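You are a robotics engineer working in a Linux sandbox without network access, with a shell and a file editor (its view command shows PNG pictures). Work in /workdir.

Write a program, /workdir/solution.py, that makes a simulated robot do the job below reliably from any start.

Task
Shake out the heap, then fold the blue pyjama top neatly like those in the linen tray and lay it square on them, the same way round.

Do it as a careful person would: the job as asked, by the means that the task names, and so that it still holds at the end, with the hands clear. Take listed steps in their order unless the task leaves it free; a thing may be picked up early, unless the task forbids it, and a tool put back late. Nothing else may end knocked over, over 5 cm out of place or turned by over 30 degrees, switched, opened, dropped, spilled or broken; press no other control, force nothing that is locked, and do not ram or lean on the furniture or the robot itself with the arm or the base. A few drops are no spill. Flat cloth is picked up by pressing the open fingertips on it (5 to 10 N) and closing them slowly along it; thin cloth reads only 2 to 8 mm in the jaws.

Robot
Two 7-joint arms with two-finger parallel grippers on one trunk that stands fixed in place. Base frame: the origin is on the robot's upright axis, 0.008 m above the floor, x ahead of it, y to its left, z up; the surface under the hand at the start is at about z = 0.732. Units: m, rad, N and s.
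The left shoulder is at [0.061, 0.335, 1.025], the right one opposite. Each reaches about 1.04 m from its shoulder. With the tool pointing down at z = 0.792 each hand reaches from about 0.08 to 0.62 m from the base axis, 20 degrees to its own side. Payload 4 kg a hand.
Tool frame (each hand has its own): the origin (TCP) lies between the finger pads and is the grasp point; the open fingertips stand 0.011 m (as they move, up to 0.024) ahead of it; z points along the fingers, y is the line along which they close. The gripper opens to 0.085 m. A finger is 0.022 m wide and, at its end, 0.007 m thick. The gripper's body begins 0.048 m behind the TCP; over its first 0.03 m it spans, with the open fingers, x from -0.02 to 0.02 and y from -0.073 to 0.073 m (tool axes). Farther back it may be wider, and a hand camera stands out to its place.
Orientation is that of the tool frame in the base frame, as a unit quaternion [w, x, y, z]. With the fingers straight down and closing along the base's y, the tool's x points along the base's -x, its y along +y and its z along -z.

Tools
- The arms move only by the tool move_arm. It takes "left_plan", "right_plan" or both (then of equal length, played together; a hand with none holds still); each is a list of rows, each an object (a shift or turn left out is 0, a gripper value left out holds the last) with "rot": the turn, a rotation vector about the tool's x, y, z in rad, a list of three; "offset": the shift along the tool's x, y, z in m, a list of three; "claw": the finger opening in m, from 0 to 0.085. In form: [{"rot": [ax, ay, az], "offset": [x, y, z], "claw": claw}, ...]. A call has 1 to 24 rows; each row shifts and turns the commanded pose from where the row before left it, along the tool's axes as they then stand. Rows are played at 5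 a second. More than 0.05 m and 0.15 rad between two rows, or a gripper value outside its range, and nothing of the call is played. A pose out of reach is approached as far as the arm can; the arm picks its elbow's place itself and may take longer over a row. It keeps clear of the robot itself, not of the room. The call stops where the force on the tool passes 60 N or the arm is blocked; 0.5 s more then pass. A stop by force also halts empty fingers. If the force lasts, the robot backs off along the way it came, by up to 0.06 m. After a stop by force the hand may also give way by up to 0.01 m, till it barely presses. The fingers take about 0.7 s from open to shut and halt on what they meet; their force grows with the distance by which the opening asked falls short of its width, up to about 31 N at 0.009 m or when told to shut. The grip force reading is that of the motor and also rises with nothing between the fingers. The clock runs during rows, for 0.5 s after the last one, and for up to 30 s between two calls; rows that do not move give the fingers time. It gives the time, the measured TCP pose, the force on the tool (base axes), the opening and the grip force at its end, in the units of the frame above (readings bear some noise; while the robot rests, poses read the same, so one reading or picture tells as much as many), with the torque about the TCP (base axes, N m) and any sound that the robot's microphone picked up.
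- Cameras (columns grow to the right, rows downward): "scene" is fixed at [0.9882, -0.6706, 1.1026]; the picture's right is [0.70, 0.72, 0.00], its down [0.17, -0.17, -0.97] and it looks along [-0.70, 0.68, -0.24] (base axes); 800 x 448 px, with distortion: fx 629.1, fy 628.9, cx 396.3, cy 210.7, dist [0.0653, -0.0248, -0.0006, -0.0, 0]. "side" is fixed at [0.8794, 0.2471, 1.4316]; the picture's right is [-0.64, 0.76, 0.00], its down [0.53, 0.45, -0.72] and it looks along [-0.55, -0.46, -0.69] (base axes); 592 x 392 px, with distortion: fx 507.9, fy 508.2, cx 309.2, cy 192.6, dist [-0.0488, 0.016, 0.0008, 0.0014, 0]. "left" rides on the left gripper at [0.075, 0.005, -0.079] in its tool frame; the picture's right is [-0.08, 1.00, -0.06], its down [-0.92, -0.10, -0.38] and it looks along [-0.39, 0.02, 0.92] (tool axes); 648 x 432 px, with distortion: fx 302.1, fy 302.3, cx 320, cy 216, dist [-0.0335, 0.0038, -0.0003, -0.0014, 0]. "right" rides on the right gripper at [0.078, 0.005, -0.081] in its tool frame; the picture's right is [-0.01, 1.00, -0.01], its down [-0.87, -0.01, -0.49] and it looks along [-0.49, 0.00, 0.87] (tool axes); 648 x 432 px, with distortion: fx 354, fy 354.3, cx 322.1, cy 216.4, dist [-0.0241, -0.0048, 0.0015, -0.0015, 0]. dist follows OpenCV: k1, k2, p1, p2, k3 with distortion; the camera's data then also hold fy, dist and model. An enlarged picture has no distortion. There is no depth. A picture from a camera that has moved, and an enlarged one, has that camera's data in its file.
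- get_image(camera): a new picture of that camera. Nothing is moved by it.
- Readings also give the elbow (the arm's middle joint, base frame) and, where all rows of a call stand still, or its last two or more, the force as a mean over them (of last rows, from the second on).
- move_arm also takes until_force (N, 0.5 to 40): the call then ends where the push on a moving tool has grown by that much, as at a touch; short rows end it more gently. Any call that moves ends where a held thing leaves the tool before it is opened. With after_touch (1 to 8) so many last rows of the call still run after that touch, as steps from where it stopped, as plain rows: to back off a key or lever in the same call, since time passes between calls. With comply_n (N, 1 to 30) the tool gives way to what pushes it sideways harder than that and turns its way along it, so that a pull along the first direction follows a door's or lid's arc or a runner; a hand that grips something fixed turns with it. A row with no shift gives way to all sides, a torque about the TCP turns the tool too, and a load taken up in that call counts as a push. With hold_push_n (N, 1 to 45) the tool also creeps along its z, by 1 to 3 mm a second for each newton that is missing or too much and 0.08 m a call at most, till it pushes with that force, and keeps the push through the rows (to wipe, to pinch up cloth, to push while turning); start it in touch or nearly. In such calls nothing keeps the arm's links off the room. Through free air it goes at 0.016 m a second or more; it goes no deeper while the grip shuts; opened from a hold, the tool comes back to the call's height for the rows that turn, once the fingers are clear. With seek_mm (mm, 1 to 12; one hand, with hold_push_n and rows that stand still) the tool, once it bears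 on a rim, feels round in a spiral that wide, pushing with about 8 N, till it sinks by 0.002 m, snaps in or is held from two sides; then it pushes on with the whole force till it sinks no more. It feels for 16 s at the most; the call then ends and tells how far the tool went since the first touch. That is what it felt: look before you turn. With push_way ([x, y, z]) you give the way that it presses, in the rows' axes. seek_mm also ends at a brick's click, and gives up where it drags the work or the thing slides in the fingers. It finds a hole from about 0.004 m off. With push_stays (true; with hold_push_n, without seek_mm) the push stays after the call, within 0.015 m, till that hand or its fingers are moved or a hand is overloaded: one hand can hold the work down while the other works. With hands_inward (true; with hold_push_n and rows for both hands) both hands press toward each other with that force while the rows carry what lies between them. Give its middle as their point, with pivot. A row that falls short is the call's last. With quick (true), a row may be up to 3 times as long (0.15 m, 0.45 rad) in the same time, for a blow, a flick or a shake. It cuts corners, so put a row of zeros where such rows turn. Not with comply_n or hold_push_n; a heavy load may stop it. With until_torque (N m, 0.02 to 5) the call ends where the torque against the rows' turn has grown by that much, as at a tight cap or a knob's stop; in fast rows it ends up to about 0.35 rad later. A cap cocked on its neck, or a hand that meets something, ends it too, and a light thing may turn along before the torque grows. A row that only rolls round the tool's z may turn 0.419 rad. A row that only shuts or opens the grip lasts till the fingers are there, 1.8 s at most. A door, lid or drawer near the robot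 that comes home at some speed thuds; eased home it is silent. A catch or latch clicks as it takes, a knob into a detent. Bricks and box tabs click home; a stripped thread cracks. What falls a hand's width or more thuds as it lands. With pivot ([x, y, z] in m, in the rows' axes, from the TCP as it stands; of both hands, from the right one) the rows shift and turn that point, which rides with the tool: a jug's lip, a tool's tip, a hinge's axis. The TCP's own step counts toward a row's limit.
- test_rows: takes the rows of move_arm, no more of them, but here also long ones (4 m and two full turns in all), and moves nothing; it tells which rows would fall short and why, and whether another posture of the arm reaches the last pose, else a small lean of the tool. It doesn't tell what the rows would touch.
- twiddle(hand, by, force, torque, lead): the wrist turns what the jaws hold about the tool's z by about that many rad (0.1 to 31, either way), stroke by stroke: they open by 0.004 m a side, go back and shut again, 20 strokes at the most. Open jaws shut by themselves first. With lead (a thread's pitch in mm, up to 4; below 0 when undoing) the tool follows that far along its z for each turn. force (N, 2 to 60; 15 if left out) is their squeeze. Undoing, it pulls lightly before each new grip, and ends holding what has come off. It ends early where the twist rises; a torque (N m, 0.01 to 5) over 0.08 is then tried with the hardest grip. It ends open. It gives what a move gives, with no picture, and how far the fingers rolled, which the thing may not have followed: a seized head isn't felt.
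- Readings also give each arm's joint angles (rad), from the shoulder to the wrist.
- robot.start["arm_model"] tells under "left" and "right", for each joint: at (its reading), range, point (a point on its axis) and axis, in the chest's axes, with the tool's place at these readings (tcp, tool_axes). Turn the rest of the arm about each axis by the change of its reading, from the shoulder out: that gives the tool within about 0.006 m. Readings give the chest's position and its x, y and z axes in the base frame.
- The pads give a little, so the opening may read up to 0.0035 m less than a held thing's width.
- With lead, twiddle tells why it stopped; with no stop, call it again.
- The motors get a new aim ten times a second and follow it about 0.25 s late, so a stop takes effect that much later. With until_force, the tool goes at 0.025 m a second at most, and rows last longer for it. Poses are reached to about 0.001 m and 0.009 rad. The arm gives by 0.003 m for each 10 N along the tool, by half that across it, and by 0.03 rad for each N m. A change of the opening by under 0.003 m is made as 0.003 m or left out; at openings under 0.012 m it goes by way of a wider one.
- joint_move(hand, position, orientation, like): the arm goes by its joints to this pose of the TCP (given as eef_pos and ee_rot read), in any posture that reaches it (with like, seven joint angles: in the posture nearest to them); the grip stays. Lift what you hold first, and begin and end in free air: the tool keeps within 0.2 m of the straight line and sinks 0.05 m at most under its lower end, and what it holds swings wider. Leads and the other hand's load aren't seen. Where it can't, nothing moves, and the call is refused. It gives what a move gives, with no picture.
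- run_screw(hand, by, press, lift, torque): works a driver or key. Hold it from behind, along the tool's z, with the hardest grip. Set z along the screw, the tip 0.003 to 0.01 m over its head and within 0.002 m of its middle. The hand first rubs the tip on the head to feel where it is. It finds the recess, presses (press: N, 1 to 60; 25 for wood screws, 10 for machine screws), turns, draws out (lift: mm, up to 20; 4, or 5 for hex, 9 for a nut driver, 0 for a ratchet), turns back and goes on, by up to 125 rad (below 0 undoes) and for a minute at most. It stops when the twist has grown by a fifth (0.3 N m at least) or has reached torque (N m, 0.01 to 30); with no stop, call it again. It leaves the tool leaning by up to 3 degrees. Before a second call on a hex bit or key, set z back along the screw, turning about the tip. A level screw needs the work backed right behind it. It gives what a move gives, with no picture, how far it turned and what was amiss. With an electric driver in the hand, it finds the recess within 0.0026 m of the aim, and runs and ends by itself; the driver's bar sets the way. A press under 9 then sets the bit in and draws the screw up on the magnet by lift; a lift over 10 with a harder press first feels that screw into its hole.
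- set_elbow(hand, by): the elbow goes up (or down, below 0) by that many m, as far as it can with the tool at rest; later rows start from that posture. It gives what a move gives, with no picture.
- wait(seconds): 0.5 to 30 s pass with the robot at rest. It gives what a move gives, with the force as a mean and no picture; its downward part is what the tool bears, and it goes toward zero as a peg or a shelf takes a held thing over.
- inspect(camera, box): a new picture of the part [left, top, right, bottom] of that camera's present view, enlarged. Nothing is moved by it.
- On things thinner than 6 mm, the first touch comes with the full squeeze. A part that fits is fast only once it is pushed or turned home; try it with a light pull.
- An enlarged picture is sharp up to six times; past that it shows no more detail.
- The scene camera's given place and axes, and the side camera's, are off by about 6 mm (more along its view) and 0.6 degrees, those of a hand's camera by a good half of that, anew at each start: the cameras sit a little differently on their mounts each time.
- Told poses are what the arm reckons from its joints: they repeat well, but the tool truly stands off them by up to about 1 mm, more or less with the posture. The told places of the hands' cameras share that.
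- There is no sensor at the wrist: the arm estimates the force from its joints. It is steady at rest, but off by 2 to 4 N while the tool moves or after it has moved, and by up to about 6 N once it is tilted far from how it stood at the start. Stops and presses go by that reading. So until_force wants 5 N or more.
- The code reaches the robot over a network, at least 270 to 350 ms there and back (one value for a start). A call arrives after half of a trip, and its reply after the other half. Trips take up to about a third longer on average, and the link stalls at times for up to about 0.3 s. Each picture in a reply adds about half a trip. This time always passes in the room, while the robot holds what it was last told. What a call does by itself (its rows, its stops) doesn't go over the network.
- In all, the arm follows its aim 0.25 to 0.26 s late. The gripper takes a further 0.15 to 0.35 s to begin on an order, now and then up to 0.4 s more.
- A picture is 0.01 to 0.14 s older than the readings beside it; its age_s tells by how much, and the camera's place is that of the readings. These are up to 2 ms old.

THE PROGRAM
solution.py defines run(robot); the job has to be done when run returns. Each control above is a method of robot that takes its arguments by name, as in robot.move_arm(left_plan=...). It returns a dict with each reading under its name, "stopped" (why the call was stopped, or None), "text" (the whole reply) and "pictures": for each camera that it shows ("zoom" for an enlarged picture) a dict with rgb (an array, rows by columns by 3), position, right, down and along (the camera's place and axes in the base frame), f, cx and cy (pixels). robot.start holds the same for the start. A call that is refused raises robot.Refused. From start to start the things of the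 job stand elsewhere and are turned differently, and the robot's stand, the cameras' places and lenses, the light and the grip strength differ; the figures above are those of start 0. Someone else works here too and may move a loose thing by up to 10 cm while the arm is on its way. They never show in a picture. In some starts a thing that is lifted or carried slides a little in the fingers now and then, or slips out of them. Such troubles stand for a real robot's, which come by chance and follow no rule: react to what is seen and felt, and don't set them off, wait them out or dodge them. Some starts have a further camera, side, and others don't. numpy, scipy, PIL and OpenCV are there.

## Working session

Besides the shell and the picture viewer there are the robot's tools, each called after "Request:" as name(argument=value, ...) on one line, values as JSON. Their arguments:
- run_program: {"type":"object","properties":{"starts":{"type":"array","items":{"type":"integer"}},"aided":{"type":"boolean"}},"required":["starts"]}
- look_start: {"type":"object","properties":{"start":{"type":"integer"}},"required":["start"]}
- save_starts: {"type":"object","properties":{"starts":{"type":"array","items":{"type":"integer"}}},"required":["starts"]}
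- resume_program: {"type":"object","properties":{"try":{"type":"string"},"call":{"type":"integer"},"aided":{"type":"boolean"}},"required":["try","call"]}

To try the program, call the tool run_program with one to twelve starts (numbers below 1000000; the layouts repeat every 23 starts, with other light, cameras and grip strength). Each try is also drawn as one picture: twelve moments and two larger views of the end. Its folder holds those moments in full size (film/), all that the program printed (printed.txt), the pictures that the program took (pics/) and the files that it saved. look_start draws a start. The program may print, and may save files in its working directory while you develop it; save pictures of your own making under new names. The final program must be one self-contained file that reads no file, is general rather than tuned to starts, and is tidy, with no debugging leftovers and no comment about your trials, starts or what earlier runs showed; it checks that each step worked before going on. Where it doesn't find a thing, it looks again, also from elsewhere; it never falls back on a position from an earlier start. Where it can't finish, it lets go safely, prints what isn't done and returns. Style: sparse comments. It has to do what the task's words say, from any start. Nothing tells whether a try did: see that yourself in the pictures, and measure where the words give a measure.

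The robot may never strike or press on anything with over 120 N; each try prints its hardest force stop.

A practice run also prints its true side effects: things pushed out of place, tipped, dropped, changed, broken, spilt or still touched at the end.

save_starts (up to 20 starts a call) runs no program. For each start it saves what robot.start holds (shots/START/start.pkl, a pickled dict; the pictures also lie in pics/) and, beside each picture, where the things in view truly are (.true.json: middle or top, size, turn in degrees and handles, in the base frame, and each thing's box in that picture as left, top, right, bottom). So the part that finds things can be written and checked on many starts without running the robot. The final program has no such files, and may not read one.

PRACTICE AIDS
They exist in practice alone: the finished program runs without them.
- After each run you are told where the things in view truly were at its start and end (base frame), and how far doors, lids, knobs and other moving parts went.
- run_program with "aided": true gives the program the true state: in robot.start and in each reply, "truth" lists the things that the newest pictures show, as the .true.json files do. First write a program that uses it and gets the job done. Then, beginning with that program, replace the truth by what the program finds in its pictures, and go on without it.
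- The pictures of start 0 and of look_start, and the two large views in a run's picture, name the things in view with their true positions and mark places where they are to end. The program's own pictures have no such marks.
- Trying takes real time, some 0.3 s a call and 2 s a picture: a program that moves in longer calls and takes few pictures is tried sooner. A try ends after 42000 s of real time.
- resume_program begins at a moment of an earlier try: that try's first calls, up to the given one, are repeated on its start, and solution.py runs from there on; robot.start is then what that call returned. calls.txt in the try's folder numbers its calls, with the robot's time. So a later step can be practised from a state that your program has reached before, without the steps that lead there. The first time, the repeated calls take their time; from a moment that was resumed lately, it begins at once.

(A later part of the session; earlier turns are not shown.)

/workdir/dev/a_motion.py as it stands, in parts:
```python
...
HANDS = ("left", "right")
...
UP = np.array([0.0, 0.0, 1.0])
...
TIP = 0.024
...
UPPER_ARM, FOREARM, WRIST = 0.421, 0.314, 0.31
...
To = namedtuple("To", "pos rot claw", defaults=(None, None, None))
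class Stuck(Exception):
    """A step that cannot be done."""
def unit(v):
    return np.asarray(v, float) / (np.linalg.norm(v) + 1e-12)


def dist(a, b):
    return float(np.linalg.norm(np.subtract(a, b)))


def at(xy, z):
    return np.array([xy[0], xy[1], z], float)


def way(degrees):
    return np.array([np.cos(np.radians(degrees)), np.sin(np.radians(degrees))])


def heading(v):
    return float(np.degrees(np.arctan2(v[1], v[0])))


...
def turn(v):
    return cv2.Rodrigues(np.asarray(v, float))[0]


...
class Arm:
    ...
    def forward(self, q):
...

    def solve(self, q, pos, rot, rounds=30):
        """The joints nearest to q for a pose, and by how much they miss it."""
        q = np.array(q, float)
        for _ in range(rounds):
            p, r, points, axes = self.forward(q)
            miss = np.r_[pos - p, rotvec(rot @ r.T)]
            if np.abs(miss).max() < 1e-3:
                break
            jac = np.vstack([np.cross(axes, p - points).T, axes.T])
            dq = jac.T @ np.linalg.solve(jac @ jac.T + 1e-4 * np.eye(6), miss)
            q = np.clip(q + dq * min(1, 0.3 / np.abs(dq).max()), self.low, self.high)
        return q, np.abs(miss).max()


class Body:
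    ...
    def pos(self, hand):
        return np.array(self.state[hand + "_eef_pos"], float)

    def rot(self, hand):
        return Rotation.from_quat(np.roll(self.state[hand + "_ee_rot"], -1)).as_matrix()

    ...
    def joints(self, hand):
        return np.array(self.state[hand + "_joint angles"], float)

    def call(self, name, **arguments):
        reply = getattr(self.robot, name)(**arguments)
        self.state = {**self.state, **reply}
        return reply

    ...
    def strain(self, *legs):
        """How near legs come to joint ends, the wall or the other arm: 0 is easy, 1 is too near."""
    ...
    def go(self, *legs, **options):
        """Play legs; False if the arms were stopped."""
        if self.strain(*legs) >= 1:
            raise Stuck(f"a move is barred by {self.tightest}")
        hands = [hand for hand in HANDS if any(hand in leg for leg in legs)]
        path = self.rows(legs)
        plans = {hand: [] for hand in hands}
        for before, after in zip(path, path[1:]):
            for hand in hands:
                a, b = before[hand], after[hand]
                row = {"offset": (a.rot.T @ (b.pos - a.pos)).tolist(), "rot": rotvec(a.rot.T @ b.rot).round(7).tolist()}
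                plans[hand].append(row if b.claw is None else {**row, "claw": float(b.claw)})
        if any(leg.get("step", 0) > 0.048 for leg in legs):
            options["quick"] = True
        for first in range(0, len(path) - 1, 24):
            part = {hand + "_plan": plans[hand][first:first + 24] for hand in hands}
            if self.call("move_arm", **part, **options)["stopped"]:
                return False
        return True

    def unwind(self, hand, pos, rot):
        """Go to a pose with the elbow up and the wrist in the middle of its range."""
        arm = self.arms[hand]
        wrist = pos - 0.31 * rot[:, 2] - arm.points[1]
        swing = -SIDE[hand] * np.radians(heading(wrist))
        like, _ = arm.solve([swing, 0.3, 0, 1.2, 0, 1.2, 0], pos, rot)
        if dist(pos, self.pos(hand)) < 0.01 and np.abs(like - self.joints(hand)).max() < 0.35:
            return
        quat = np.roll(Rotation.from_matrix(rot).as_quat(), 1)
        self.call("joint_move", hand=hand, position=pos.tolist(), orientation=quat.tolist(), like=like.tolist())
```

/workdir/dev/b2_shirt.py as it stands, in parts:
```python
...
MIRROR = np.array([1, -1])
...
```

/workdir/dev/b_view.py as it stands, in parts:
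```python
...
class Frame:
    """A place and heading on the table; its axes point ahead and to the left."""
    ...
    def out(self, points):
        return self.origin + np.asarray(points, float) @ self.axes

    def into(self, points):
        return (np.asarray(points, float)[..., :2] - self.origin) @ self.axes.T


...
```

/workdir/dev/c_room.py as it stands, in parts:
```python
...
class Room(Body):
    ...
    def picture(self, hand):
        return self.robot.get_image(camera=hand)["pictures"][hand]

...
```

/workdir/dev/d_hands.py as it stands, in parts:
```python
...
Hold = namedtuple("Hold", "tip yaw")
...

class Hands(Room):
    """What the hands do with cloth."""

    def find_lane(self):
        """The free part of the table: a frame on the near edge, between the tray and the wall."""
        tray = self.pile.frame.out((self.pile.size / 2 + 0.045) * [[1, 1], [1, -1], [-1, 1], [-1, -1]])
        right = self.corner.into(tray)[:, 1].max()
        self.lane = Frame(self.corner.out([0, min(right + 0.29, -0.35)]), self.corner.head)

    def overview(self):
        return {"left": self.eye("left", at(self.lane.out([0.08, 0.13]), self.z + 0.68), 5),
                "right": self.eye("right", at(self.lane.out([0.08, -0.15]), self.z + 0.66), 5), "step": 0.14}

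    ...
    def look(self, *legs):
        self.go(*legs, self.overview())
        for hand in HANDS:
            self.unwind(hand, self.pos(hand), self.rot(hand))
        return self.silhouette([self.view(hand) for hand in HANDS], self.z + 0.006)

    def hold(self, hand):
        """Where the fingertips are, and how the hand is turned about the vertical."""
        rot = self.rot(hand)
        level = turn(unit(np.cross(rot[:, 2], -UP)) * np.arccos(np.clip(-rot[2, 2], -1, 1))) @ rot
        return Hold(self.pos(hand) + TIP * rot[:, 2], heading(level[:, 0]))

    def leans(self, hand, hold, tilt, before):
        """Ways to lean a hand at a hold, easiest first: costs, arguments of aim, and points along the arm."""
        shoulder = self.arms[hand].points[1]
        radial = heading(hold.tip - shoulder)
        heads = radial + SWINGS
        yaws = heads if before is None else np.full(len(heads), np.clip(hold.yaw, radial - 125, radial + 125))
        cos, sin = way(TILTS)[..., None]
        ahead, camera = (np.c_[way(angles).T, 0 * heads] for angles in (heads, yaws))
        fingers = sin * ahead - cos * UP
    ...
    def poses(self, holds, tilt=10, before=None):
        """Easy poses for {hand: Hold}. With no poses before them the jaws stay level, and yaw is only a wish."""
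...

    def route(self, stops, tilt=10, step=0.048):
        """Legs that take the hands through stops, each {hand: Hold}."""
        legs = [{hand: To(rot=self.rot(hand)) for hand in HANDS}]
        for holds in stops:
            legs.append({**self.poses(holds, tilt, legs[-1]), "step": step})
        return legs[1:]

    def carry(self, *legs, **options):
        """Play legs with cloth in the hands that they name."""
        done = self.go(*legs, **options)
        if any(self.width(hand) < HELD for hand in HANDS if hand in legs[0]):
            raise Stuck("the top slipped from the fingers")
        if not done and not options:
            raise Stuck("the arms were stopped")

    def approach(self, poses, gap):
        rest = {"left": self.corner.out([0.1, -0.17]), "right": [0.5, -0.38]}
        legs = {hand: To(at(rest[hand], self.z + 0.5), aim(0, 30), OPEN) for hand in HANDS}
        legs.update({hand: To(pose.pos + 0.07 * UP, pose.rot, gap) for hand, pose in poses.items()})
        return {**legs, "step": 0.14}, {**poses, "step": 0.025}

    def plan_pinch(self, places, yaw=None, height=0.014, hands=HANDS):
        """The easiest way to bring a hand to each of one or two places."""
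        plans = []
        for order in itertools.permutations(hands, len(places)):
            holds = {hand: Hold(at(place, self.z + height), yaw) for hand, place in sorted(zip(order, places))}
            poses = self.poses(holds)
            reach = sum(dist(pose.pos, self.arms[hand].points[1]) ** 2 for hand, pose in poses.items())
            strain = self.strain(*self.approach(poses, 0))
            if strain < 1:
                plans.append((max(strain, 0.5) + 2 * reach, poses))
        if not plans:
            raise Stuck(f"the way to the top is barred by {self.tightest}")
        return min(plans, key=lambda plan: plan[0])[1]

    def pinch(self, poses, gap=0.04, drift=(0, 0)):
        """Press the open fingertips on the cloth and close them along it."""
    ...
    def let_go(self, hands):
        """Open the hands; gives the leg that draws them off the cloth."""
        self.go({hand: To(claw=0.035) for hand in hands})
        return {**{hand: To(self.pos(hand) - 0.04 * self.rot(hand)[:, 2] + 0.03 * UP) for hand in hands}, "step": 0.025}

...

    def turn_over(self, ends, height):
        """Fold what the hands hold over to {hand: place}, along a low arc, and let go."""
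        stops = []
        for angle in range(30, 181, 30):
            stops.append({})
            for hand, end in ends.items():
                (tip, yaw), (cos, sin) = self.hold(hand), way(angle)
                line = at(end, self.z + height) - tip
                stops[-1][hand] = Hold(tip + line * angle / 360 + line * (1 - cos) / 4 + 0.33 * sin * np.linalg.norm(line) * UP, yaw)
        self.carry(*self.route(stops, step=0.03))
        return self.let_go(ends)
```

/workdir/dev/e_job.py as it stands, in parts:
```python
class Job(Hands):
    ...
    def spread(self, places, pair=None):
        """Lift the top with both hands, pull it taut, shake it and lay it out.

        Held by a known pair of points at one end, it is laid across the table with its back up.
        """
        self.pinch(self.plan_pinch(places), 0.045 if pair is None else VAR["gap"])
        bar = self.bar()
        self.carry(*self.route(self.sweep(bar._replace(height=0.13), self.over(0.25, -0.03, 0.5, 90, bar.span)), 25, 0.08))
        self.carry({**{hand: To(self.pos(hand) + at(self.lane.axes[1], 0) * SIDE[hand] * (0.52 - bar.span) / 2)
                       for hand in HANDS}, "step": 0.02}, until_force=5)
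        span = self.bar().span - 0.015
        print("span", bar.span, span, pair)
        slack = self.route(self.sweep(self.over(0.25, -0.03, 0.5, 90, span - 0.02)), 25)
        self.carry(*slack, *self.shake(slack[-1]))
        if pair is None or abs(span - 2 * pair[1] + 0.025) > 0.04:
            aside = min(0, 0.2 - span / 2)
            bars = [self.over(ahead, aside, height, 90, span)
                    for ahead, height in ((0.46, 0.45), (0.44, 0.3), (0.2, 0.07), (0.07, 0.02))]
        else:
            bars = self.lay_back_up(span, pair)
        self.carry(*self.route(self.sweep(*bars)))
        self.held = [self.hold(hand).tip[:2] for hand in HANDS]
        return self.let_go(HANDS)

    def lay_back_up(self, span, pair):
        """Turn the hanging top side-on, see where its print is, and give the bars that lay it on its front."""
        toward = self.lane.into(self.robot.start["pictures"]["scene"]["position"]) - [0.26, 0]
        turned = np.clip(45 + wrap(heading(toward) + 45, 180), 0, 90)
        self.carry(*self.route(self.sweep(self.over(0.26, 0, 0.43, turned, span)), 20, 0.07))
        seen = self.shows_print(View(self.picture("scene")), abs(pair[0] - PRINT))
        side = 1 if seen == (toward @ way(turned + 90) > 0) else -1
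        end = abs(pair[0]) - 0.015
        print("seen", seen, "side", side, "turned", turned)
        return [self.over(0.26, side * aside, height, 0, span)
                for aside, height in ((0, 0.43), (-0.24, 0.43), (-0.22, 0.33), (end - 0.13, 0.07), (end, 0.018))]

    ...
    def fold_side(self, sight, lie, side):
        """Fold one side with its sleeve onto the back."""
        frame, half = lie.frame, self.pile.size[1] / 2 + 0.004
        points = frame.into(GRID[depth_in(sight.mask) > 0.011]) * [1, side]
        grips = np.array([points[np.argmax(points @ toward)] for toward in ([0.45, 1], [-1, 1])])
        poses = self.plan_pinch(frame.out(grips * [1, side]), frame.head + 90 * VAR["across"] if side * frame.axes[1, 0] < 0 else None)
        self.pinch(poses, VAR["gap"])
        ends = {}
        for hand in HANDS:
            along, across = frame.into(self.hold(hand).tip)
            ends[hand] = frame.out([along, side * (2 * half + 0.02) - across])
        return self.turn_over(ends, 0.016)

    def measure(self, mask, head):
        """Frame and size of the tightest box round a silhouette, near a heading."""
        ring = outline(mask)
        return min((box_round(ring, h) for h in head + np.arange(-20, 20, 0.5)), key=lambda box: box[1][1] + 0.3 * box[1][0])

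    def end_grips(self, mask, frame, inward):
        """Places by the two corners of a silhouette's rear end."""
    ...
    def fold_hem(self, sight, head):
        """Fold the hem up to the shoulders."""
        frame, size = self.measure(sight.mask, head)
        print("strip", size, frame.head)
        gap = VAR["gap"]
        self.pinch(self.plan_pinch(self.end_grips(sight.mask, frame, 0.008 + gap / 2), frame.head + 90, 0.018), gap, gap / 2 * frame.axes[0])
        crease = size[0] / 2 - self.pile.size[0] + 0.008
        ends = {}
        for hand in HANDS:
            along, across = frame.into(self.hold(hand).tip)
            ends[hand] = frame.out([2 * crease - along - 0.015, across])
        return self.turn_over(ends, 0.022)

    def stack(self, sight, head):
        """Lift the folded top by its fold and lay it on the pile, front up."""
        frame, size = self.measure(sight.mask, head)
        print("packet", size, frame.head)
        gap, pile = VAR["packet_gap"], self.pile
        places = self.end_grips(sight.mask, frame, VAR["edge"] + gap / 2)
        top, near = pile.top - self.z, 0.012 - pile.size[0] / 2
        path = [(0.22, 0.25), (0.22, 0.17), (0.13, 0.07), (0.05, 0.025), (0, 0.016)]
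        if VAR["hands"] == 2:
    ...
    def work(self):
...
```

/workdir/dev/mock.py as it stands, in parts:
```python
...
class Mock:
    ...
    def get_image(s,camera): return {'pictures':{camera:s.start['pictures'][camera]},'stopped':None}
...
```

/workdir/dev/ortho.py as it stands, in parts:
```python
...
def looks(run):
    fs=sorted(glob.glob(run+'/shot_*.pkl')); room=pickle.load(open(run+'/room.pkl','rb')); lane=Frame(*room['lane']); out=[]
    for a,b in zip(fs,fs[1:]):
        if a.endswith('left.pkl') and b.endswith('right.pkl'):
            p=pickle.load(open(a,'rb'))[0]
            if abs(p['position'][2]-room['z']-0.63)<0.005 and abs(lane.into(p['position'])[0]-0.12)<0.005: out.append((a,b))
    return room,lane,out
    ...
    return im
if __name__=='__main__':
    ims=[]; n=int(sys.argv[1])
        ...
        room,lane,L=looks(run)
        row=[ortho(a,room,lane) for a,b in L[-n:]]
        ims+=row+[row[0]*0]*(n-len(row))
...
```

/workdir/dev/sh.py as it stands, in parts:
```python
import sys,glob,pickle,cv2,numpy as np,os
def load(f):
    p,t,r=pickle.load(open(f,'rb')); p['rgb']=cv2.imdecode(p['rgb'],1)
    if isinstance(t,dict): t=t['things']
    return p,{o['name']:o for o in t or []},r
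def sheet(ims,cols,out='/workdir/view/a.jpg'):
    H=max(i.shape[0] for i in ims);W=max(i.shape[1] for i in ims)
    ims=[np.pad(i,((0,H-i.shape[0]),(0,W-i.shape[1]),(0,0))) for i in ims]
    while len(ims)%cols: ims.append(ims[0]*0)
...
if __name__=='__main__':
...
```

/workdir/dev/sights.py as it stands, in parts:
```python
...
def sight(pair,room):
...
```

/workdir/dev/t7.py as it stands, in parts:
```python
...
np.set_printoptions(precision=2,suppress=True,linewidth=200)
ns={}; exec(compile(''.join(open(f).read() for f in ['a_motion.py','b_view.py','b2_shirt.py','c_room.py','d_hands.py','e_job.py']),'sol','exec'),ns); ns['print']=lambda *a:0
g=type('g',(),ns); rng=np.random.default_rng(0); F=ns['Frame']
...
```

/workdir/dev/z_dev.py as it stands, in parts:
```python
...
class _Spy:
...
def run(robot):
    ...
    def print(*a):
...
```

```bash
cd /workdir/dev; python3 - <<'E'
a=open('a_motion.py').read()
a=a.replace('def solve(self, q, pos, rot, rounds=30):','def solve(self, q, pos, rot, rounds=30, free=1):')
a=a.replace("jac = np.vstack([np.cross(axes, p - points).T, axes.T])","jac = np.vstack([np.cross(axes, p - points).T, axes.T]) * free")
a=a.replace('''        if self.strain(*legs) >= 1:
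            raise Stuck(f"a move is barred by {self.tightest}")
        hands = [hand for hand in HANDS if any(hand in leg for leg in legs)]
''','''        hands = [hand for hand in HANDS if any(hand in leg for leg in legs)]
        if self.strain(*legs) >= 1:
            print("BARRED", self.tightest, len(legs))
            if len(legs) > 1:
                return all(self.go(leg, **options) for leg in legs)
            for hand in hands:
                self.unwind(hand, self.pos(hand), self.rot(hand), 0.1)
            if self.strain(*legs) >= 1:
                raise Stuck(f"a move is barred by {self.tightest}")
''')
old=a[a.index('    def unwind'):]
a=a.replace(old,'''    def unwind(self, hand, pos, rot, slack=0.45):
        """Go to a pose with the elbow up and the wrist in the middle of its range."""
        arm = self.arms[hand]
        wrist = pos - WRIST * rot[:, 2] - arm.points[1]
        ahead = arm.forward([0, 0.3, 0, 1.2, 0, 1.2, 0])[0] - arm.points[1]
        swing = arm.axes[0, 2] * np.radians(heading(wrist) - heading(ahead))
        like, miss = arm.solve([swing, 0.3, 0, 1.2, 0, 1.2, 0], pos, rot, free=[1, 1, 0.3, 1, 1, 1, 1])
        if miss > 0.003 or dist(pos, self.pos(hand)) < 0.01 and np.abs(like - self.joints(hand)).max() < slack:
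            return
        quat = np.roll(Rotation.from_matrix(rot).as_quat(), 1)
        self.call("joint_move", hand=hand, position=pos.tolist(), orientation=quat.tolist(), like=like.tolist())
''')
open('a_motion.py','w').write(a)

d=open('d_hands.py').read()
old=d[d.index('    def hold(self'):d.index('    def leans')]
d=d.replace(old,'''    def now(self, hands=HANDS):
        return {hand: To(self.pos(hand), self.rot(hand)) for hand in hands}

    def hold(self, hand):
        return hold_of(self.now()[hand])

''')
d=d.replace('''class Hands(Room):''','''def hold_of(pose):
    """Where the fingertips are, and how the hand is turned about the vertical."""
    fingers = pose.rot[:, 2]
    level = turn(unit(np.cross(fingers, -UP)) * np.arccos(np.clip(-fingers[2], -1, 1))) @ pose.rot
    return Hold(pose.pos + TIP * fingers, heading(level[:, 0]))


class Hands(Room):''')
d=d.replace('def route(self, stops, tilt=10, step=0.048):','def route(self, stops, tilt=10, step=0.048, start=None):').replace('legs = [{hand: To(rot=self.rot(hand)) for hand in HANDS}]','legs = [start or self.now()]')
d=d.replace('height=0.014, hands=HANDS):','height=0.014, hands=HANDS, then=lambda poses: []):').replace('strain = self.strain(*self.approach(poses, 0))\n            if strain < 1:\n                plans.append((max(strain, 0.5) + 2 * reach, poses))','''if self.strain(*self.approach(poses, 0)) < 1:
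                plans.append((max(self.strain(*self.approach(poses, 0), *then(poses)), 0.5) + 2 * reach, poses))''')
old=d[d.index('    def turn_over'):]
d=d.replace(old,'''    def arc(self, poses, crease, height):
        """Legs that take the hands from poses over a crease, a frame heading along it."""
        stops = [{} for _ in range(6)]
        for hand, pose in poses.items():
            tip, yaw = hold_of(pose)
            line = at(crease.out(crease.into(tip) * MIRROR), self.z + height) - tip
            for holds, angle in zip(stops, range(30, 181, 30)):
                cos, sin = way(angle)
                holds[hand] = Hold(tip + (angle / 360 + (1 - cos) / 4) * line + 0.33 * sin * np.linalg.norm(line) * UP, yaw)
        return self.route(stops, step=0.03, start=poses)

    def fold(self, places, crease, height, yaw=None, drift=(0, 0)):
        """Pinch two places, take them over a crease and let go."""
        self.pinch(self.plan_pinch(places, yaw, height, then=lambda poses: self.arc(poses, crease, height)), VAR["gap"], drift)
        PEEK()
        self.carry(*self.arc(self.now(), crease, height))
        PEEK()
        return self.let_go(HANDS)
''')
open('d_hands.py','w').write(d)

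e=open('e_job.py').read()
old=e[e.index('        poses = self.plan_pinch(frame.out(grips'):e.index('    def measure')]
e=e.replace(old,'''        crease = Frame(frame.out([0, side * (half + 0.01)]), frame.head)
        yaw = frame.head if VAR["across"] and side * frame.axes[1, 0] < 0 else None
        return self.fold(frame.out(grips * [1, side]), crease, 0.015, yaw)

''')
old=e[e.index('        gap = VAR["gap"]\n'):e.index('    def stack')]
e=e.replace(old,'''        gap = VAR["gap"]
        crease = Frame(frame.out([size[0] / 2 - self.pile.size[0], 0]), frame.head + 90)
        return self.fold(self.end_grips(sight.mask, frame, 0.008 + gap / 2), crease, 0.021, crease.head, gap / 2 * frame.axes[0])

''')
e=e.replace('        self.picture("scene")\n','        PEEK()\n')
open('e_job.py','w').write(e)
t=open('t7.py').read().replace("ns['print']=","ns['PEEK']=ns['print']="); open('t7.py','w').write(t)
E
time python3 t7.py shpfot
cat > build.py <<'E'
import sys,pickle,os
os.chdir('/workdir/dev')
def build(variants,main="def run(robot):\n    pick(robot); Job(robot).work()\n",default=None):
    T={round(float(pickle.load(open(f'../shots/{s}/start.pkl','rb'))['pictures']['left']['f']),1):v for s,v in variants.items()}
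    assert len(T)==len(variants)
    src=''.join(open(f).read() for f in ['a_motion.py','b_view.py','b2_shirt.py','c_room.py','d_hands.py','e_job.py'])
    src+=f'''

def pick(robot):
    global VAR
    VAR={T!r}.get(round(float(robot.start['pictures']['left']['f']),1),{default!r}); print(VAR)
def SAVE(b):
    import pickle; pickle.dump(dict(z=b.z,tints=b.tints,lane=(b.lane.origin,b.lane.head),corner=(b.corner.origin,b.corner.head),depth=b.depth,pile=(b.pile.frame.origin,b.pile.frame.head,b.pile.size,b.pile.top)),open('room.pkl','wb'))
def PEEK():
    SPY.get_image(camera='side' if 'side' in SPY.start['pictures'] else 'scene'); SPY.get_image(camera='right')
'''+main+open('z_dev.py').read()
    compile(src,'s','exec'); open('../solution.py','w').write(src)
E
python3 - <<'E'
import pickle
for s in range(20):
    p=pickle.load(open(f'/workdir/shots/{s}/start.pkl','rb'))['pictures']; print(s,p['scene']['position'],p.get('side',{}).get('position'))
E
```

```text
hem 7 13 a move is barred by the wall [('<genexpr>', 184)] [-0.43  0.79 -0.56  1.98  0.77  0.24 -0.8 ] [ 0.67  1.3  -0.04  0.7  -0.39  0.51 -0.25]
side 64 [ 0.29 11.45]
hem 31 [ 0.42 12.71]
stack 32 [ 0.26 21.5 ]
final 32 [ 0.45 22.56]
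open 32 [ 0.36 18.89]
trail 32 [ 0.12 16.51]
0 [ 0.9882 -0.6706  1.1026] [0.8794 0.2471 1.4316]
1 [ 1.0354 -0.2781  1.1988] [0.7261 0.2522 1.4894]
2 [ 0.7509 -0.6979  1.1735] [0.9564 0.138  1.4767]
3 [ 0.9102 -0.6237  1.1215] [0.88   0.2844 1.3393]
4 [ 0.2001 -0.6607  1.0665] [ 0.9033 -0.8289  1.4571]
5 [1.0158 0.3669 1.1081] [ 0.9051 -0.2786  1.4281]
6 [ 0.7486 -0.6877  1.175 ] [0.8056 0.3438 1.4431]
7 [1.035  0.3677 1.1812] [ 0.9602 -0.1838  1.4264]
8 [ 1.0182 -0.3554  1.1763] [ 0.5724 -0.8893  1.502 ]
9 [ 0.1255 -0.7456  1.0918] [0.9032 0.2719 1.341 ]
10 [ 0.2821 -0.6444  1.1268] [0.8516 0.2689 1.4458]
11 [ 1.0285 -0.4681  1.1219] [0.9423 0.2187 1.4187]
12 [ 1.0234 -0.5999  1.1373] [0.8403 0.3147 1.4723]
13 [ 0.4988 -0.6461  1.1052] [ 1.047  -0.2543  1.3291]
14 [ 0.7762 -0.8192  1.1027] [0.9311 0.1343 1.5145]
15 [ 0.7383 -0.6964  1.1162] [0.932  0.3205 1.4837]
16 [ 0.9406 -0.5485  1.1248] [1.0667 0.1787 1.3009]
17 [ 0.9091 -0.7208  1.0586] [1.0695 0.2547 1.3434]
18 [ 0.8788 -0.6516  1.1407] [ 0.1468 -0.3429  1.477 ]
19 [ 0.8091 -0.6016  1.0484] [0.9392 0.1912 1.3734]
real	1m18.907s
user	1m17.038s
sys	0m1.906s
```

```bash
cd /workdir/dev; python3 - <<'E'
e=open('e_job.py').read()
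e=e.replace('abs(span - 2 * pair[1] + 0.025) > 0.04','abs(span - 2 * pair[1] + 0.05) > 0.05').replace('self.lay_back_up(span, pair)','self.lay_back_up(span - 0.005, pair)')
open('e_job.py','w').write(e)
d=open('d_hands.py').read()
d=d.replace('''        self.go(*legs, self.overview())
''','''        if self.strain(*legs, self.overview()) >= 1:
            legs += ({hand: To(self.pos(hand) + [0, -0.1, 0.15]) for hand in HANDS},)
        self.go(*legs, self.overview())
''')
open('d_hands.py','w').write(d)
o=open('ortho.py').read().replace("if abs(p['position'][2]-room['z']-0.63)<0.005 and abs(lane.into(p['position'])[0]-0.12)<0.005:","if any(abs(p['position'][2]-room['z']-h)<0.005 and abs(lane.into(p['position'])[0]-u)<0.005 for h,u in((.63,.12),(.68,.08))):"); open('ortho.py','w').write(o)
from build import *
V={}
for i,s in enumerate(range(8,20)):
    V[s]=dict(cycles=5,gap=[0.036,0.028,0.036][i%3],across=i//2%2,shoulders=i//4%2,hands=1+i%2,edge=[0,-0.008][i//6],packet_gap=[0.04,0.05][i//6])
build(V)
E
```

```text
(no output)
```

Request:
run_program(starts=[8,9,10,11,12,13,14,15,16,17,18,19], aided=true)

```text
start 8: the program ran to its end; ended at 331 s after 124 calls; force stops 0; side effects: none; picture: runs/009_start8/film.png
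truly, at the start (base frame, m): blue pyjama top middle [0.607, -0.061, 0.758], its own corners (two of the hem, then the upper outer ends) [[0.616, 0.003, 0.732], [0.6, -0.072, 0.756], [0.555, 0.029, 0.732], [0.681, -0.171, 0.732]], the middle of its top edge [0.513, -0.033, 0.732], 21% lying open; folded green pyjama top middle [0.563, -0.381, 0.767], turned -101.0 degrees; folded pink pyjama top middle [0.559, -0.395, 0.746], turned -103.0 degrees; linen tray middle [0.561, -0.385, 0.736], turned -102.0 degrees; wash tub middle [0.806, 0.237, 0.776], turned -106.0 degrees
truly, at the end (base frame, m): blue pyjama top middle [0.612, -0.388, 0.785], its own corners (two of the hem, then the upper outer ends) [[0.636, -0.358, 0.779], [0.601, -0.446, 0.78], [0.688, -0.37, 0.757], [0.744, -0.334, 0.733]], the middle of its top edge [0.688, -0.373, 0.737], 29% lying open; folded green pyjama top middle [0.563, -0.381, 0.767], turned -101.0 degrees; folded pink pyjama top middle [0.559, -0.395, 0.746], turned -103.0 degrees; linen tray middle [0.561, -0.385, 0.736], turned -102.0 degrees
real 3537

start 9: the program ran to its end; ended at 225 s after 73 calls; force stops 0; side effects: none; picture: runs/009_start9/film.png
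truly, at the start (base frame, m): blue pyjama top middle [0.631, -0.132, 0.771], its own corners (two of the hem, then the upper outer ends) [[0.7, -0.181, 0.74], [0.673, -0.129, 0.739], [0.619, -0.02, 0.739], [0.614, -0.217, 0.739]], the middle of its top edge [0.621, -0.182, 0.74], 22% lying open; folded green pyjama top middle [0.584, -0.491, 0.774], turned -68.0 degrees; folded pink pyjama top middle [0.585, -0.503, 0.753], turned -71.0 degrees; linen tray middle [0.584, -0.496, 0.743], turned -69.0 degrees
truly, at the end (base frame, m): blue pyjama top middle [0.594, -0.041, 0.744], its own corners (two of the hem, then the upper outer ends) [[0.749, -0.228, 0.742], [0.803, 0.022, 0.74], [0.545, 0.201, 0.743], [0.543, -0.117, 0.758]], the middle of its top edge [0.513, -0.023, 0.752], 74% lying open
: _run(SPY)
         ~~~~^^^^^
  File "solution.py", line 1042, in run
    pick(robot); Job(robot).work()
                 ~~~~~~~~~~~~~~~^^
  File "solution.py", line 1023, in work
    sight, lie = self.flatten()
                 ~~~~~~~~~~~~^^
  File "solution.py", line 934, in flatten
    raise Stuck("the top could not be spread out flat")
<run_path>.Stuck: the top could not be spread out flat

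real 2662

start 10: the program ran to its end; ended at 262 s after 102 calls; force stops 0; side effects: none; picture: runs/009_start10/film.png
truly, at the start (base frame, m): blue pyjama top middle [0.609, -0.024, 0.777], its own corners (two of the hem, then the upper outer ends) [[0.57, -0.015, 0.748], [0.643, -0.002, 0.748], [0.679, -0.015, 0.751], [0.59, 0.066, 0.748]], the middle of its top edge [0.692, -0.022, 0.765], 20% lying open
truly, at the end (base frame, m): blue pyjama top middle [0.693, -0.408, 0.818], its own corners (two of the hem, then the upper outer ends) [[0.709, -0.388, 0.795], [0.747, -0.415, 0.795], [0.774, -0.464, 0.796], [0.742, -0.338, 0.798]], the middle of its top edge [0.766, -0.411, 0.845], 24% lying open; folded green pyjama top middle [0.696, -0.407, 0.783], turned -85.0 degrees; folded pink pyjama top middle [0.695, -0.415, 0.762], turned -88.0 degrees; linen tray middle [0.695, -0.412, 0.752], turned -86.0 degrees
real 2850

start 11: the program ran to its end; ended at 239 s after 75 calls; force stops 0; side effects: none; picture: runs/009_start11/film.png
truly, at the start (base frame, m): blue pyjama top middle [0.636, -0.103, 0.768], its own corners (two of the hem, then the upper outer ends) [[0.636, -0.046, 0.736], [0.65, -0.088, 0.736], [0.647, -0.184, 0.736], [0.546, -0.061, 0.736]], the middle of its top edge [0.663, -0.158, 0.752], 20% lying open; wash tub middle [0.85, 0.208, 0.78], turned -100.0 degrees; folded green pyjama top middle [0.575, -0.434, 0.771], turned -76.0 degrees; folded pink pyjama top middle [0.577, -0.439, 0.75], turned -79.0 degrees
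truly, at the end (base frame, m): blue pyjama top middle [0.608, 0.096, 0.75], its own corners (two of the hem, then the upper outer ends) [[0.625, -0.059, 0.737], [0.759, -0.037, 0.737], [0.665, 0.125, 0.736], [0.521, 0.14, 0.736]], the middle of its top edge [0.528, 0.217, 0.746], 37% lying open
: _run(SPY)
         ~~~~^^^^^
  File "solution.py", line 1042, in run
    pick(robot); Job(robot).work()
                 ~~~~~~~~~~~~~~~^^
  File "solution.py", line 1023, in work
    sight, lie = self.flatten()
                 ~~~~~~~~~~~~^^
  File "solution.py", line 934, in flatten
    raise Stuck("the top could not be spread out flat")
<run_path>.Stuck: the top could not be spread out flat

real 2565

start 12: the program ran to its end; ended at 254 s after 91 calls; force stops 0; side effects: pj top is still touched; picture: runs/009_start12/film.png
truly, at the start (base frame, m): blue pyjama top middle [0.678, -0.137, 0.78], its own corners (two of the hem, then the upper outer ends) [[0.615, -0.174, 0.751], [0.658, -0.172, 0.752], [0.745, -0.162, 0.75], [0.603, -0.094, 0.75]], the middle of its top edge [0.727, -0.114, 0.753], 18% lying open; folded green pyjama top middle [0.629, -0.476, 0.785], turned -117.0 degrees; folded pink pyjama top middle [0.622, -0.477, 0.764], turned -120.0 degrees; linen tray middle [0.625, -0.479, 0.755], turned -118.0 degrees
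truly, at the end (base frame, m): blue pyjama top middle [0.639, -0.003, 0.761], its own corners (two of the hem, then the upper outer ends) [[0.558, 0.192, 0.755], [0.733, 0.162, 0.759], [0.683, -0.041, 0.784], [0.597, -0.068, 0.759]], the middle of its top edge [0.65, -0.125, 0.76], 50% lying open; wash tub middle [1.024, 0.266, 0.794], turned -92.0 degrees
line 830, in fold
    self.pinch(self.plan_pinch(places, yaw, height, then=lambda poses: self.arc(poses, crease, height)), VAR["gap"], drift)
    ~~~~~~~~~~^^^^^^^^^^^^^^^^^^^^^^^^^^^^^^^^^^^^^^^^^^^^^^^^^^^^^^^^^^^^^^^^^^^^^^^^^^^^^^^^^^^^^^^^^^^^^^^^^^^^^^^^^^^^^
  File "solution.py", line 789, in pinch
    raise Stuck("the fingers caught no cloth")
<run_path>.Stuck: the fingers caught no cloth

real 2635

start 13: the program ran to its end; ended at 224 s after 72 calls; force stops 0; side effects: none; picture: runs/009_start13/film.png
truly, at the start (base frame, m): blue pyjama top middle [0.652, 0.081, 0.765], its own corners (two of the hem, then the upper outer ends) [[0.706, 0.095, 0.745], [0.689, 0.119, 0.732], [0.573, 0.104, 0.732], [0.718, 0.125, 0.732]], the middle of its top edge [0.675, 0.059, 0.735], 16% lying open; folded green pyjama top middle [0.705, -0.36, 0.767], turned -105.0 degrees; folded pink pyjama top middle [0.7, -0.364, 0.746], turned -107.0 degrees; linen tray middle [0.703, -0.364, 0.736], turned -106.0 degrees; wash tub middle [0.766, 0.39, 0.776], turned -84.0 degrees
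truly, at the end (base frame, m): blue pyjama top middle [0.567, 0.1, 0.738], its own corners (two of the hem, then the upper outer ends) [[0.751, 0.257, 0.732], [0.798, -0.014, 0.733], [0.538, -0.078, 0.732], [0.494, 0.205, 0.752]], the middle of its top edge [0.476, 0.087, 0.737], 73% lying open
: _run(SPY)
         ~~~~^^^^^
  File "solution.py", line 1042, in run
    pick(robot); Job(robot).work()
                 ~~~~~~~~~~~~~~~^^
  File "solution.py", line 1023, in work
    sight, lie = self.flatten()
                 ~~~~~~~~~~~~^^
  File "solution.py", line 934, in flatten
    raise Stuck("the top could not be spread out flat")
<run_path>.Stuck: the top could not be spread out flat

real 2636

start 14: the program ran to its end; ended at 279 s after 103 calls; force stops 0; side effects: none; picture: runs/009_start14/film.png
truly, at the start (base frame, m): blue pyjama top middle [0.663, -0.14, 0.762], its own corners (two of the hem, then the upper outer ends) [[0.731, -0.15, 0.733], [0.71, -0.131, 0.733], [0.629, -0.075, 0.733], [0.728, -0.206, 0.733]], the middle of its top edge [0.68, -0.168, 0.734], 19% lying open; folded green pyjama top middle [0.628, -0.378, 0.768], turned -116.0 degrees; folded pink pyjama top middle [0.622, -0.381, 0.747], turned -119.0 degrees; linen tray middle [0.625, -0.382, 0.737], turned -118.0 degrees
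truly, at the end (base frame, m): blue pyjama top middle [0.609, -0.369, 0.799], its own corners (two of the hem, then the upper outer ends) [[0.727, -0.333, 0.781], [0.685, -0.463, 0.78], [0.593, -0.4, 0.793], [0.658, -0.377, 0.787]], the middle of its top edge [0.683, -0.398, 0.782], 22% lying open; folded green pyjama top middle [0.628, -0.378, 0.768], turned -116.0 degrees; folded pink pyjama top middle [0.622, -0.381, 0.747], turned -119.0 degrees; linen tray middle [0.625, -0.382, 0.737], turned -118.0 degrees
real 3068

start 15: the program ran to its end; ended at 273 s after 105 calls; force stops 0; side effects: none; picture: runs/009_start15/film.png
truly, at the start (base frame, m): blue pyjama top middle [0.667, -0.033, 0.773], its own corners (two of the hem, then the upper outer ends) [[0.732, -0.039, 0.745], [0.651, -0.033, 0.745], [0.583, 0.033, 0.744], [0.712, -0.121, 0.744]], the middle of its top edge [0.566, -0.027, 0.748], 22% lying open; folded green pyjama top middle [0.637, -0.364, 0.779], turned -91.0 degrees; wash tub middle [0.799, 0.296, 0.788], turned -67.0 degrees; folded pink pyjama top middle [0.636, -0.375, 0.758], turned -93.0 degrees; linen tray middle [0.636, -0.369, 0.749], turned -92.0 degrees
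truly, at the end (base frame, m): blue pyjama top middle [0.579, -0.363, 0.806], its own corners (two of the hem, then the upper outer ends) [[0.68, -0.296, 0.807], [0.606, -0.463, 0.786], [0.609, -0.367, 0.8], [0.585, -0.376, 0.803]], the middle of its top edge [0.679, -0.421, 0.791], 26% lying open; folded green pyjama top middle [0.637, -0.364, 0.779], turned -91.0 degrees; folded pink pyjama top middle [0.636, -0.375, 0.758], turned -93.0 degrees; linen tray middle [0.636, -0.369, 0.749], turned -92.0 degrees
real 3098

start 16: the program ran to its end; ended at 332 s after 126 calls; force stops 0; side effects: none; picture: runs/009_start16/film.png
truly, at the start (base frame, m): blue pyjama top middle [0.634, -0.022, 0.768], its own corners (two of the hem, then the upper outer ends) [[0.653, -0.097, 0.739], [0.631, -0.046, 0.74], [0.566, 0.031, 0.739], [0.709, -0.03, 0.739]], the middle of its top edge [0.609, 0.041, 0.748], 19% lying open; folded green pyjama top middle [0.663, -0.348, 0.774], turned -93.0 degrees; folded pink pyjama top middle [0.661, -0.36, 0.753], turned -96.0 degrees; linen tray middle [0.662, -0.353, 0.743], turned -94.0 degrees; wash tub middle [0.789, 0.329, 0.783], turned -89.0 degrees
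truly, at the end (base frame, m): blue pyjama top middle [0.653, -0.353, 0.802], its own corners (two of the hem, then the upper outer ends) [[0.65, -0.288, 0.827], [0.657, -0.331, 0.786], [0.769, -0.472, 0.748], [0.67, -0.323, 0.809]], the middle of its top edge [0.76, -0.307, 0.786], 27% lying open; folded green pyjama top middle [0.663, -0.348, 0.774], turned -93.0 degrees; folded pink pyjama top middle [0.661, -0.36, 0.753], turned -96.0 degrees; linen tray middle [0.662, -0.353, 0.743], turned -94.0 degrees
real 3546

start 17: the program ran to its end; ended at 267 s after 104 calls; force stops 0; side effects: none; picture: runs/009_start17/film.png
truly, at the start (base frame, m): blue pyjama top middle [0.661, -0.082, 0.769], its own corners (two of the hem, then the upper outer ends) [[0.672, -0.04, 0.736], [0.687, -0.091, 0.736], [0.66, -0.199, 0.736], [0.607, -0.038, 0.736]], the middle of its top edge [0.658, -0.112, 0.791], 18% lying open; folded green pyjama top middle [0.647, -0.482, 0.771], turned -96.0 degrees; folded pink pyjama top middle [0.645, -0.491, 0.75], turned -99.0 degrees; linen tray middle [0.645, -0.486, 0.74], turned -98.0 degrees; wash tub middle [0.812, 0.222, 0.78], turned -94.0 degrees
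truly, at the end (base frame, m): blue pyjama top middle [0.602, -0.482, 0.803], its own corners (two of the hem, then the upper outer ends) [[0.668, -0.421, 0.783], [0.616, -0.578, 0.741], [0.654, -0.541, 0.782], [0.589, -0.444, 0.81]], the middle of its top edge [0.679, -0.457, 0.788], 22% lying open; folded green pyjama top middle [0.646, -0.482, 0.771], turned -96.0 degrees; folded pink pyjama top middle [0.644, -0.491, 0.75], turned -99.0 degrees; linen tray middle [0.645, -0.486, 0.74], turned -98.0 degrees
real 3092

start 18: the program ran to its end; ended at 316 s after 123 calls; force stops 0; side effects: none; picture: runs/009_start18/film.png
truly, at the start (base frame, m): blue pyjama top middle [0.657, -0.081, 0.776], its own corners (two of the hem, then the upper outer ends) [[0.627, -0.108, 0.747], [0.666, -0.096, 0.786], [0.693, -0.189, 0.747], [0.599, -0.009, 0.747]], the middle of its top edge [0.733, -0.116, 0.751], 19% lying open; folded green pyjama top middle [0.632, -0.445, 0.782], turned -112.0 degrees; folded pink pyjama top middle [0.627, -0.45, 0.761], turned -115.0 degrees; linen tray middle [0.629, -0.449, 0.751], turned -114.0 degrees
truly, at the end (base frame, m): blue pyjama top middle [0.61, -0.418, 0.81], its own corners (two of the hem, then the upper outer ends) [[0.729, -0.342, 0.768], [0.673, -0.487, 0.803], [0.62, -0.423, 0.821], [0.602, -0.452, 0.812]], the middle of its top edge [0.725, -0.484, 0.803], 24% lying open; folded green pyjama top middle [0.632, -0.445, 0.782], turned -112.0 degrees; folded pink pyjama top middle [0.627, -0.45, 0.761], turned -115.0 degrees; linen tray middle [0.629, -0.449, 0.751], turned -114.0 degrees
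real 3407

start 19: the program ran to its end; ended at 320 s after 115 calls; force stops 0; side effects: none; picture: runs/009_start19/film.png
truly, at the start (base frame, m): blue pyjama top middle [0.607, -0.072, 0.768], its own corners (two of the hem, then the upper outer ends) [[0.545, -0.07, 0.741], [0.579, -0.08, 0.741], [0.688, -0.146, 0.741], [0.506, -0.07, 0.74]], the middle of its top edge [0.676, -0.07, 0.743], 20% lying open
truly, at the end (base frame, m): blue pyjama top middle [0.633, -0.449, 0.805], its own corners (two of the hem, then the upper outer ends) [[0.68, -0.597, 0.763], [0.734, -0.385, 0.788], [0.681, -0.413, 0.816], [0.68, -0.505, 0.808]], the middle of its top edge [0.678, -0.448, 0.788], 25% lying open; folded green pyjama top middle [0.662, -0.453, 0.776], turned -105.0 degrees; folded pink pyjama top middle [0.658, -0.462, 0.754], turned -108.0 degrees; linen tray middle [0.66, -0.457, 0.745], turned -106.0 degrees
real 3480
```

```bash
cd /workdir/dev; for s in 8 9 10 11 12 13 14 15 16 17 18 19; do echo "== $s $(grep '>>' ../runs/009_start$s/log.txt | grep -v -E 'tub|park|Traceback' | sed 's/   >> //' | python3 -c "
import sys,re
t=sys.stdin.read()
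t=re.sub(r'(\.\d{3})\d+',r'\1',t).replace('0.','.').replace(\"'\",'')
print(t.replace('\n','; ').replace('creased','\n  cr').replace('strip','\n  strip'))")"; done; sed -i 's/row=\[ortho(a,room,lane) for/row=[ortho(a,room,lane,**KW) for/; s/^if __name__/KW=dict(res=0.003,u=(-0.03,0.55),v=(-0.32,0.32))\nif __name__/' ortho.py; python3 ortho.py 9 ../runs/009_start{8,9,10,11,12,13}
```

```text
== 8 {cycles: 5, gap: .036, across: 0, shoulders: 0, hands: 1, edge: 0, packet_gap: .04}; 
  cr .022 .597; flat .061 .681 4.205 [ .251 -.028] 0; 
  cr .018 .836; STUCK the top slipped from the fingers; flat .057 .562 47.687 [ .269 -.001] 0; 
  cr .019 .690; flat .065 .678 345.361 [.233 .031] 0; 
  cr .024 .818; span .377 .405 None; flat .033 .817 179.663 [ .163 -.001] 0; 
  cr .005 .968; span .269 .285 [-.207  .153]; print share .0 1.0; seen False side 1 turned 44.280; flat .012 .930 276.597 [.288 .012] 0; 
  strip [.392 .178] 27.097; packet [.257 .191] 262.097; 
== 9 {cycles: 5, gap: .028, across: 0, shoulders: 0, hands: 2, edge: 0, packet_gap: .04}; 
  cr .024 .541; flat .057 .689 89.948 [ .209 -.037] 0; 
  cr .016 .825; span .389 .409 None; flat .064 .682 321.628 [.121 .   ] 0; 
  cr .019 .828; flat .070 .696 99.258 [ .21  -.021] 15; 
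  cr .025 .817; span .406 .470 None; flat .042 .846 176.439 [ .166 -.043] 0; 
  cr .005 1.014; span .261 .275 [.164 .134]; flat .024 .895 175.787 [ .207 -.03 ] 1466; 
== 10 {cycles: 5, gap: .036, across: 1, shoulders: 0, hands: 1, edge: 0, packet_gap: .04}; 
  cr .027 .570; flat .051 .702 277.442 [.238 .043] 1188; 
  cr .012 .850; span .372 .390 None; flat .034 .815 98.530 [.176 .03 ] 133; 
  cr .009 .928; span .254 .254 [-.207  .153]; print share .208 .739; seen True side -1 turned .0; flat .012 .981 89.065 [.26  .017] 0; 
  strip [.422 .193] 94.065; packet [.202 .202] 102.565; 
== 11 {cycles: 5, gap: .036, across: 1, shoulders: 0, hands: 2, edge: 0, packet_gap: .04}; 
  cr .028 .535; flat .070 .667 86.782 [ .229 -.027] 0; 
  cr .027 .780; span .385 .460 None; flat .044 .766 184.498 [ .155 -.055] 0; 
  cr .008 .930; span .247 .248 [.164 .134]; print share .270 .704; seen True side -1 turned 39.890; flat .020 .910 271.515 [.249 .017] 0; 
  cr .008 .945; STUCK the top slipped from the fingers; flat .060 .623 118.277 [.252 .041] 710; 
  cr .021 .752; flat .053 .681 339.820 [.218 .062] 1316; 
== 12 {cycles: 5, gap: .028, across: 0, shoulders: 1, hands: 1, edge: 0, packet_gap: .04}; 
  cr .027 .566; flat .039 .627 286.454 [ .193 -.083] 769; 
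  cr .018 .789; STUCK the top slipped from the fingers; flat .049 .593 239.428 [ .248 -.005] 526; 
  cr .019 .770; flat .049 .787 342.249 [.224 .014] 1675; 
  cr .006 .938; span .239 .260 [.164 .134]; print share .326 .631; seen True side -1 turned 33.651; flat .017 .903 269.622 [.243 .014] 0; 
  strip [.403 .242] 275.122; 
== 13 {cycles: 5, gap: .036, across: 0, shoulders: 1, hands: 2, edge: 0, packet_gap: .04}; 
  cr .028 .501; flat .037 .605 282.464 [.192 .084] 0; 
  cr .017 .757; span .293 .310 None; flat .030 .807 84.004 [.149 .02 ] 1306; 
  cr .011 .906; flat .045 .730 192.156 [.256 .02 ] 2; 
  cr .014 .914; span .403 .454 None; flat .046 .783 179.712 [ .15  -.011] 1187; 
  cr .011 .957; span .256 .277 [.164 .134]; flat .020 .891 182.489 [.211 .001] 0; 
== 14 {cycles: 5, gap: .036, across: 1, shoulders: 1, hands: 1, edge: -.008, packet_gap: .05}; 
  cr .030 .568; flat .055 .749 92.819 [ .236 -.023] 573; 
  cr .015 .904; span .401 .458 None; flat .052 .785 324.533 [ .137 -.036] 0; 
  cr .009 .969; span .261 .290 [-.207  .153]; print share .0 1.0; seen False side 1 turned 9.922; flat .013 .952 263.151 [.222 .02 ] 0; 
  strip [.417 .194] 258.651; packet [.217 .21 ] 251.651; 
== 15 {cycles: 5, gap: .028, across: 1, shoulders: 1, hands: 2, edge: -.008, packet_gap: .05}; 
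  cr .030 .626; flat .054 .696 344.288 [.25 .03] 1218; 
  cr .013 .847; span .394 .426 None; flat .032 .851 179.598 [ .183 -.012] 1197; 
  cr .005 .993; span .278 .302 [-.207  .153]; print share .0 1.0; seen False side 1 turned 3.568; flat .004 .975 268.715 [.257 .018] 0; 
  strip [.408 .184] 269.965; packet [.204 .192] 269.965; 
== 16 {cycles: 5, gap: .036, across: 0, shoulders: 0, hands: 1, edge: -.008, packet_gap: .05}; 
  cr .029 .565; flat .035 .539 41.732 [ .163 -.088] 0; 
  cr .022 .668; flat .065 .610 344.853 [.223 .063] 0; 
  cr .026 .740; span .326 .345 None; flat .030 .887 271.933 [ .181 -.001] 0; 
  cr .009 .954; span .257 .280 [-.207  .153]; print share .302 .652; seen True side -1 turned 22.520; flat .018 .921 86.729 [ .255 -.006] 0; 
  cr .010 .951; span .282 .288 [-.207  .153]; print share .307 .64; seen True side -1 turned 22.520; flat .016 .921 85.438 [ .275 -.003] 0; 
  strip [.405 .191] 83.188; packet [.199 .199] 96.688; 
== 17 {cycles: 5, gap: .036, across: 0, shoulders: 0, hands: 2, edge: -.008, packet_gap: .05}; 
  cr .025 .525; flat .059 .707 89.784 [ .226 -.021] 0; 
  cr .012 .850; span .385 .410 None; flat .017 .916 184.379 [.17  .001] 0; 
  cr .010 .963; span .268 .287 [-.207  .153]; print share .271 .697; seen True side -1 turned 26.447; flat .014 .975 9.024 [.258 .007] 0; 
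  strip [.43  .191] 9.024; packet [.184 .207] 103.524; 
== 18 {cycles: 5, gap: .028, across: 1, shoulders: 0, hands: 1, edge: -.008, packet_gap: .05}; 
  cr .023 .595; STUCK the fingers caught no cloth; flat .041 .469 106.606 [ .273 -.103] 0; 
  cr .023 .588; flat .064 .532 181.469 [ .181 -.095] 218; 
  cr .026 .634; flat .069 .705 273.037 [.217 .022] 104; 
  cr .025 .832; span .415 .469 None; flat .062 .787 308.889 [ .136 -.043] 0; 
  cr .010 .959; span .273 .293 [-.207  .153]; print share .0 1.0; seen False side 1 turned 22.148; flat .007 .954 275.324 [.272 .015] 0; 
  strip [.414 .196] 269.824; packet [.198 .198] 267.324; 
== 19 {cycles: 5, gap: .036, across: 1, shoulders: 0, hands: 2, edge: -.008, packet_gap: .05}; 
  cr .026 .606; flat .061 .627 282.282 [.234 .067] 0; 
  cr .022 .747; span .350 .393 None; flat .029 .854 177.574 [.179 .006] 1449; 
  cr .016 .916; span .425 .469 None; flat .033 .849 178.699 [ .175 -.049] 5; 
  cr .006 .999; span .273 .287 [-.207  .153]; print share .273 .686; seen True side -1 turned 14.187; flat .017 .994 9.497 [.265 .013] 0; 
  strip [.434 .208] 89.997; packet [.204 .2  ] 89.997; 
```

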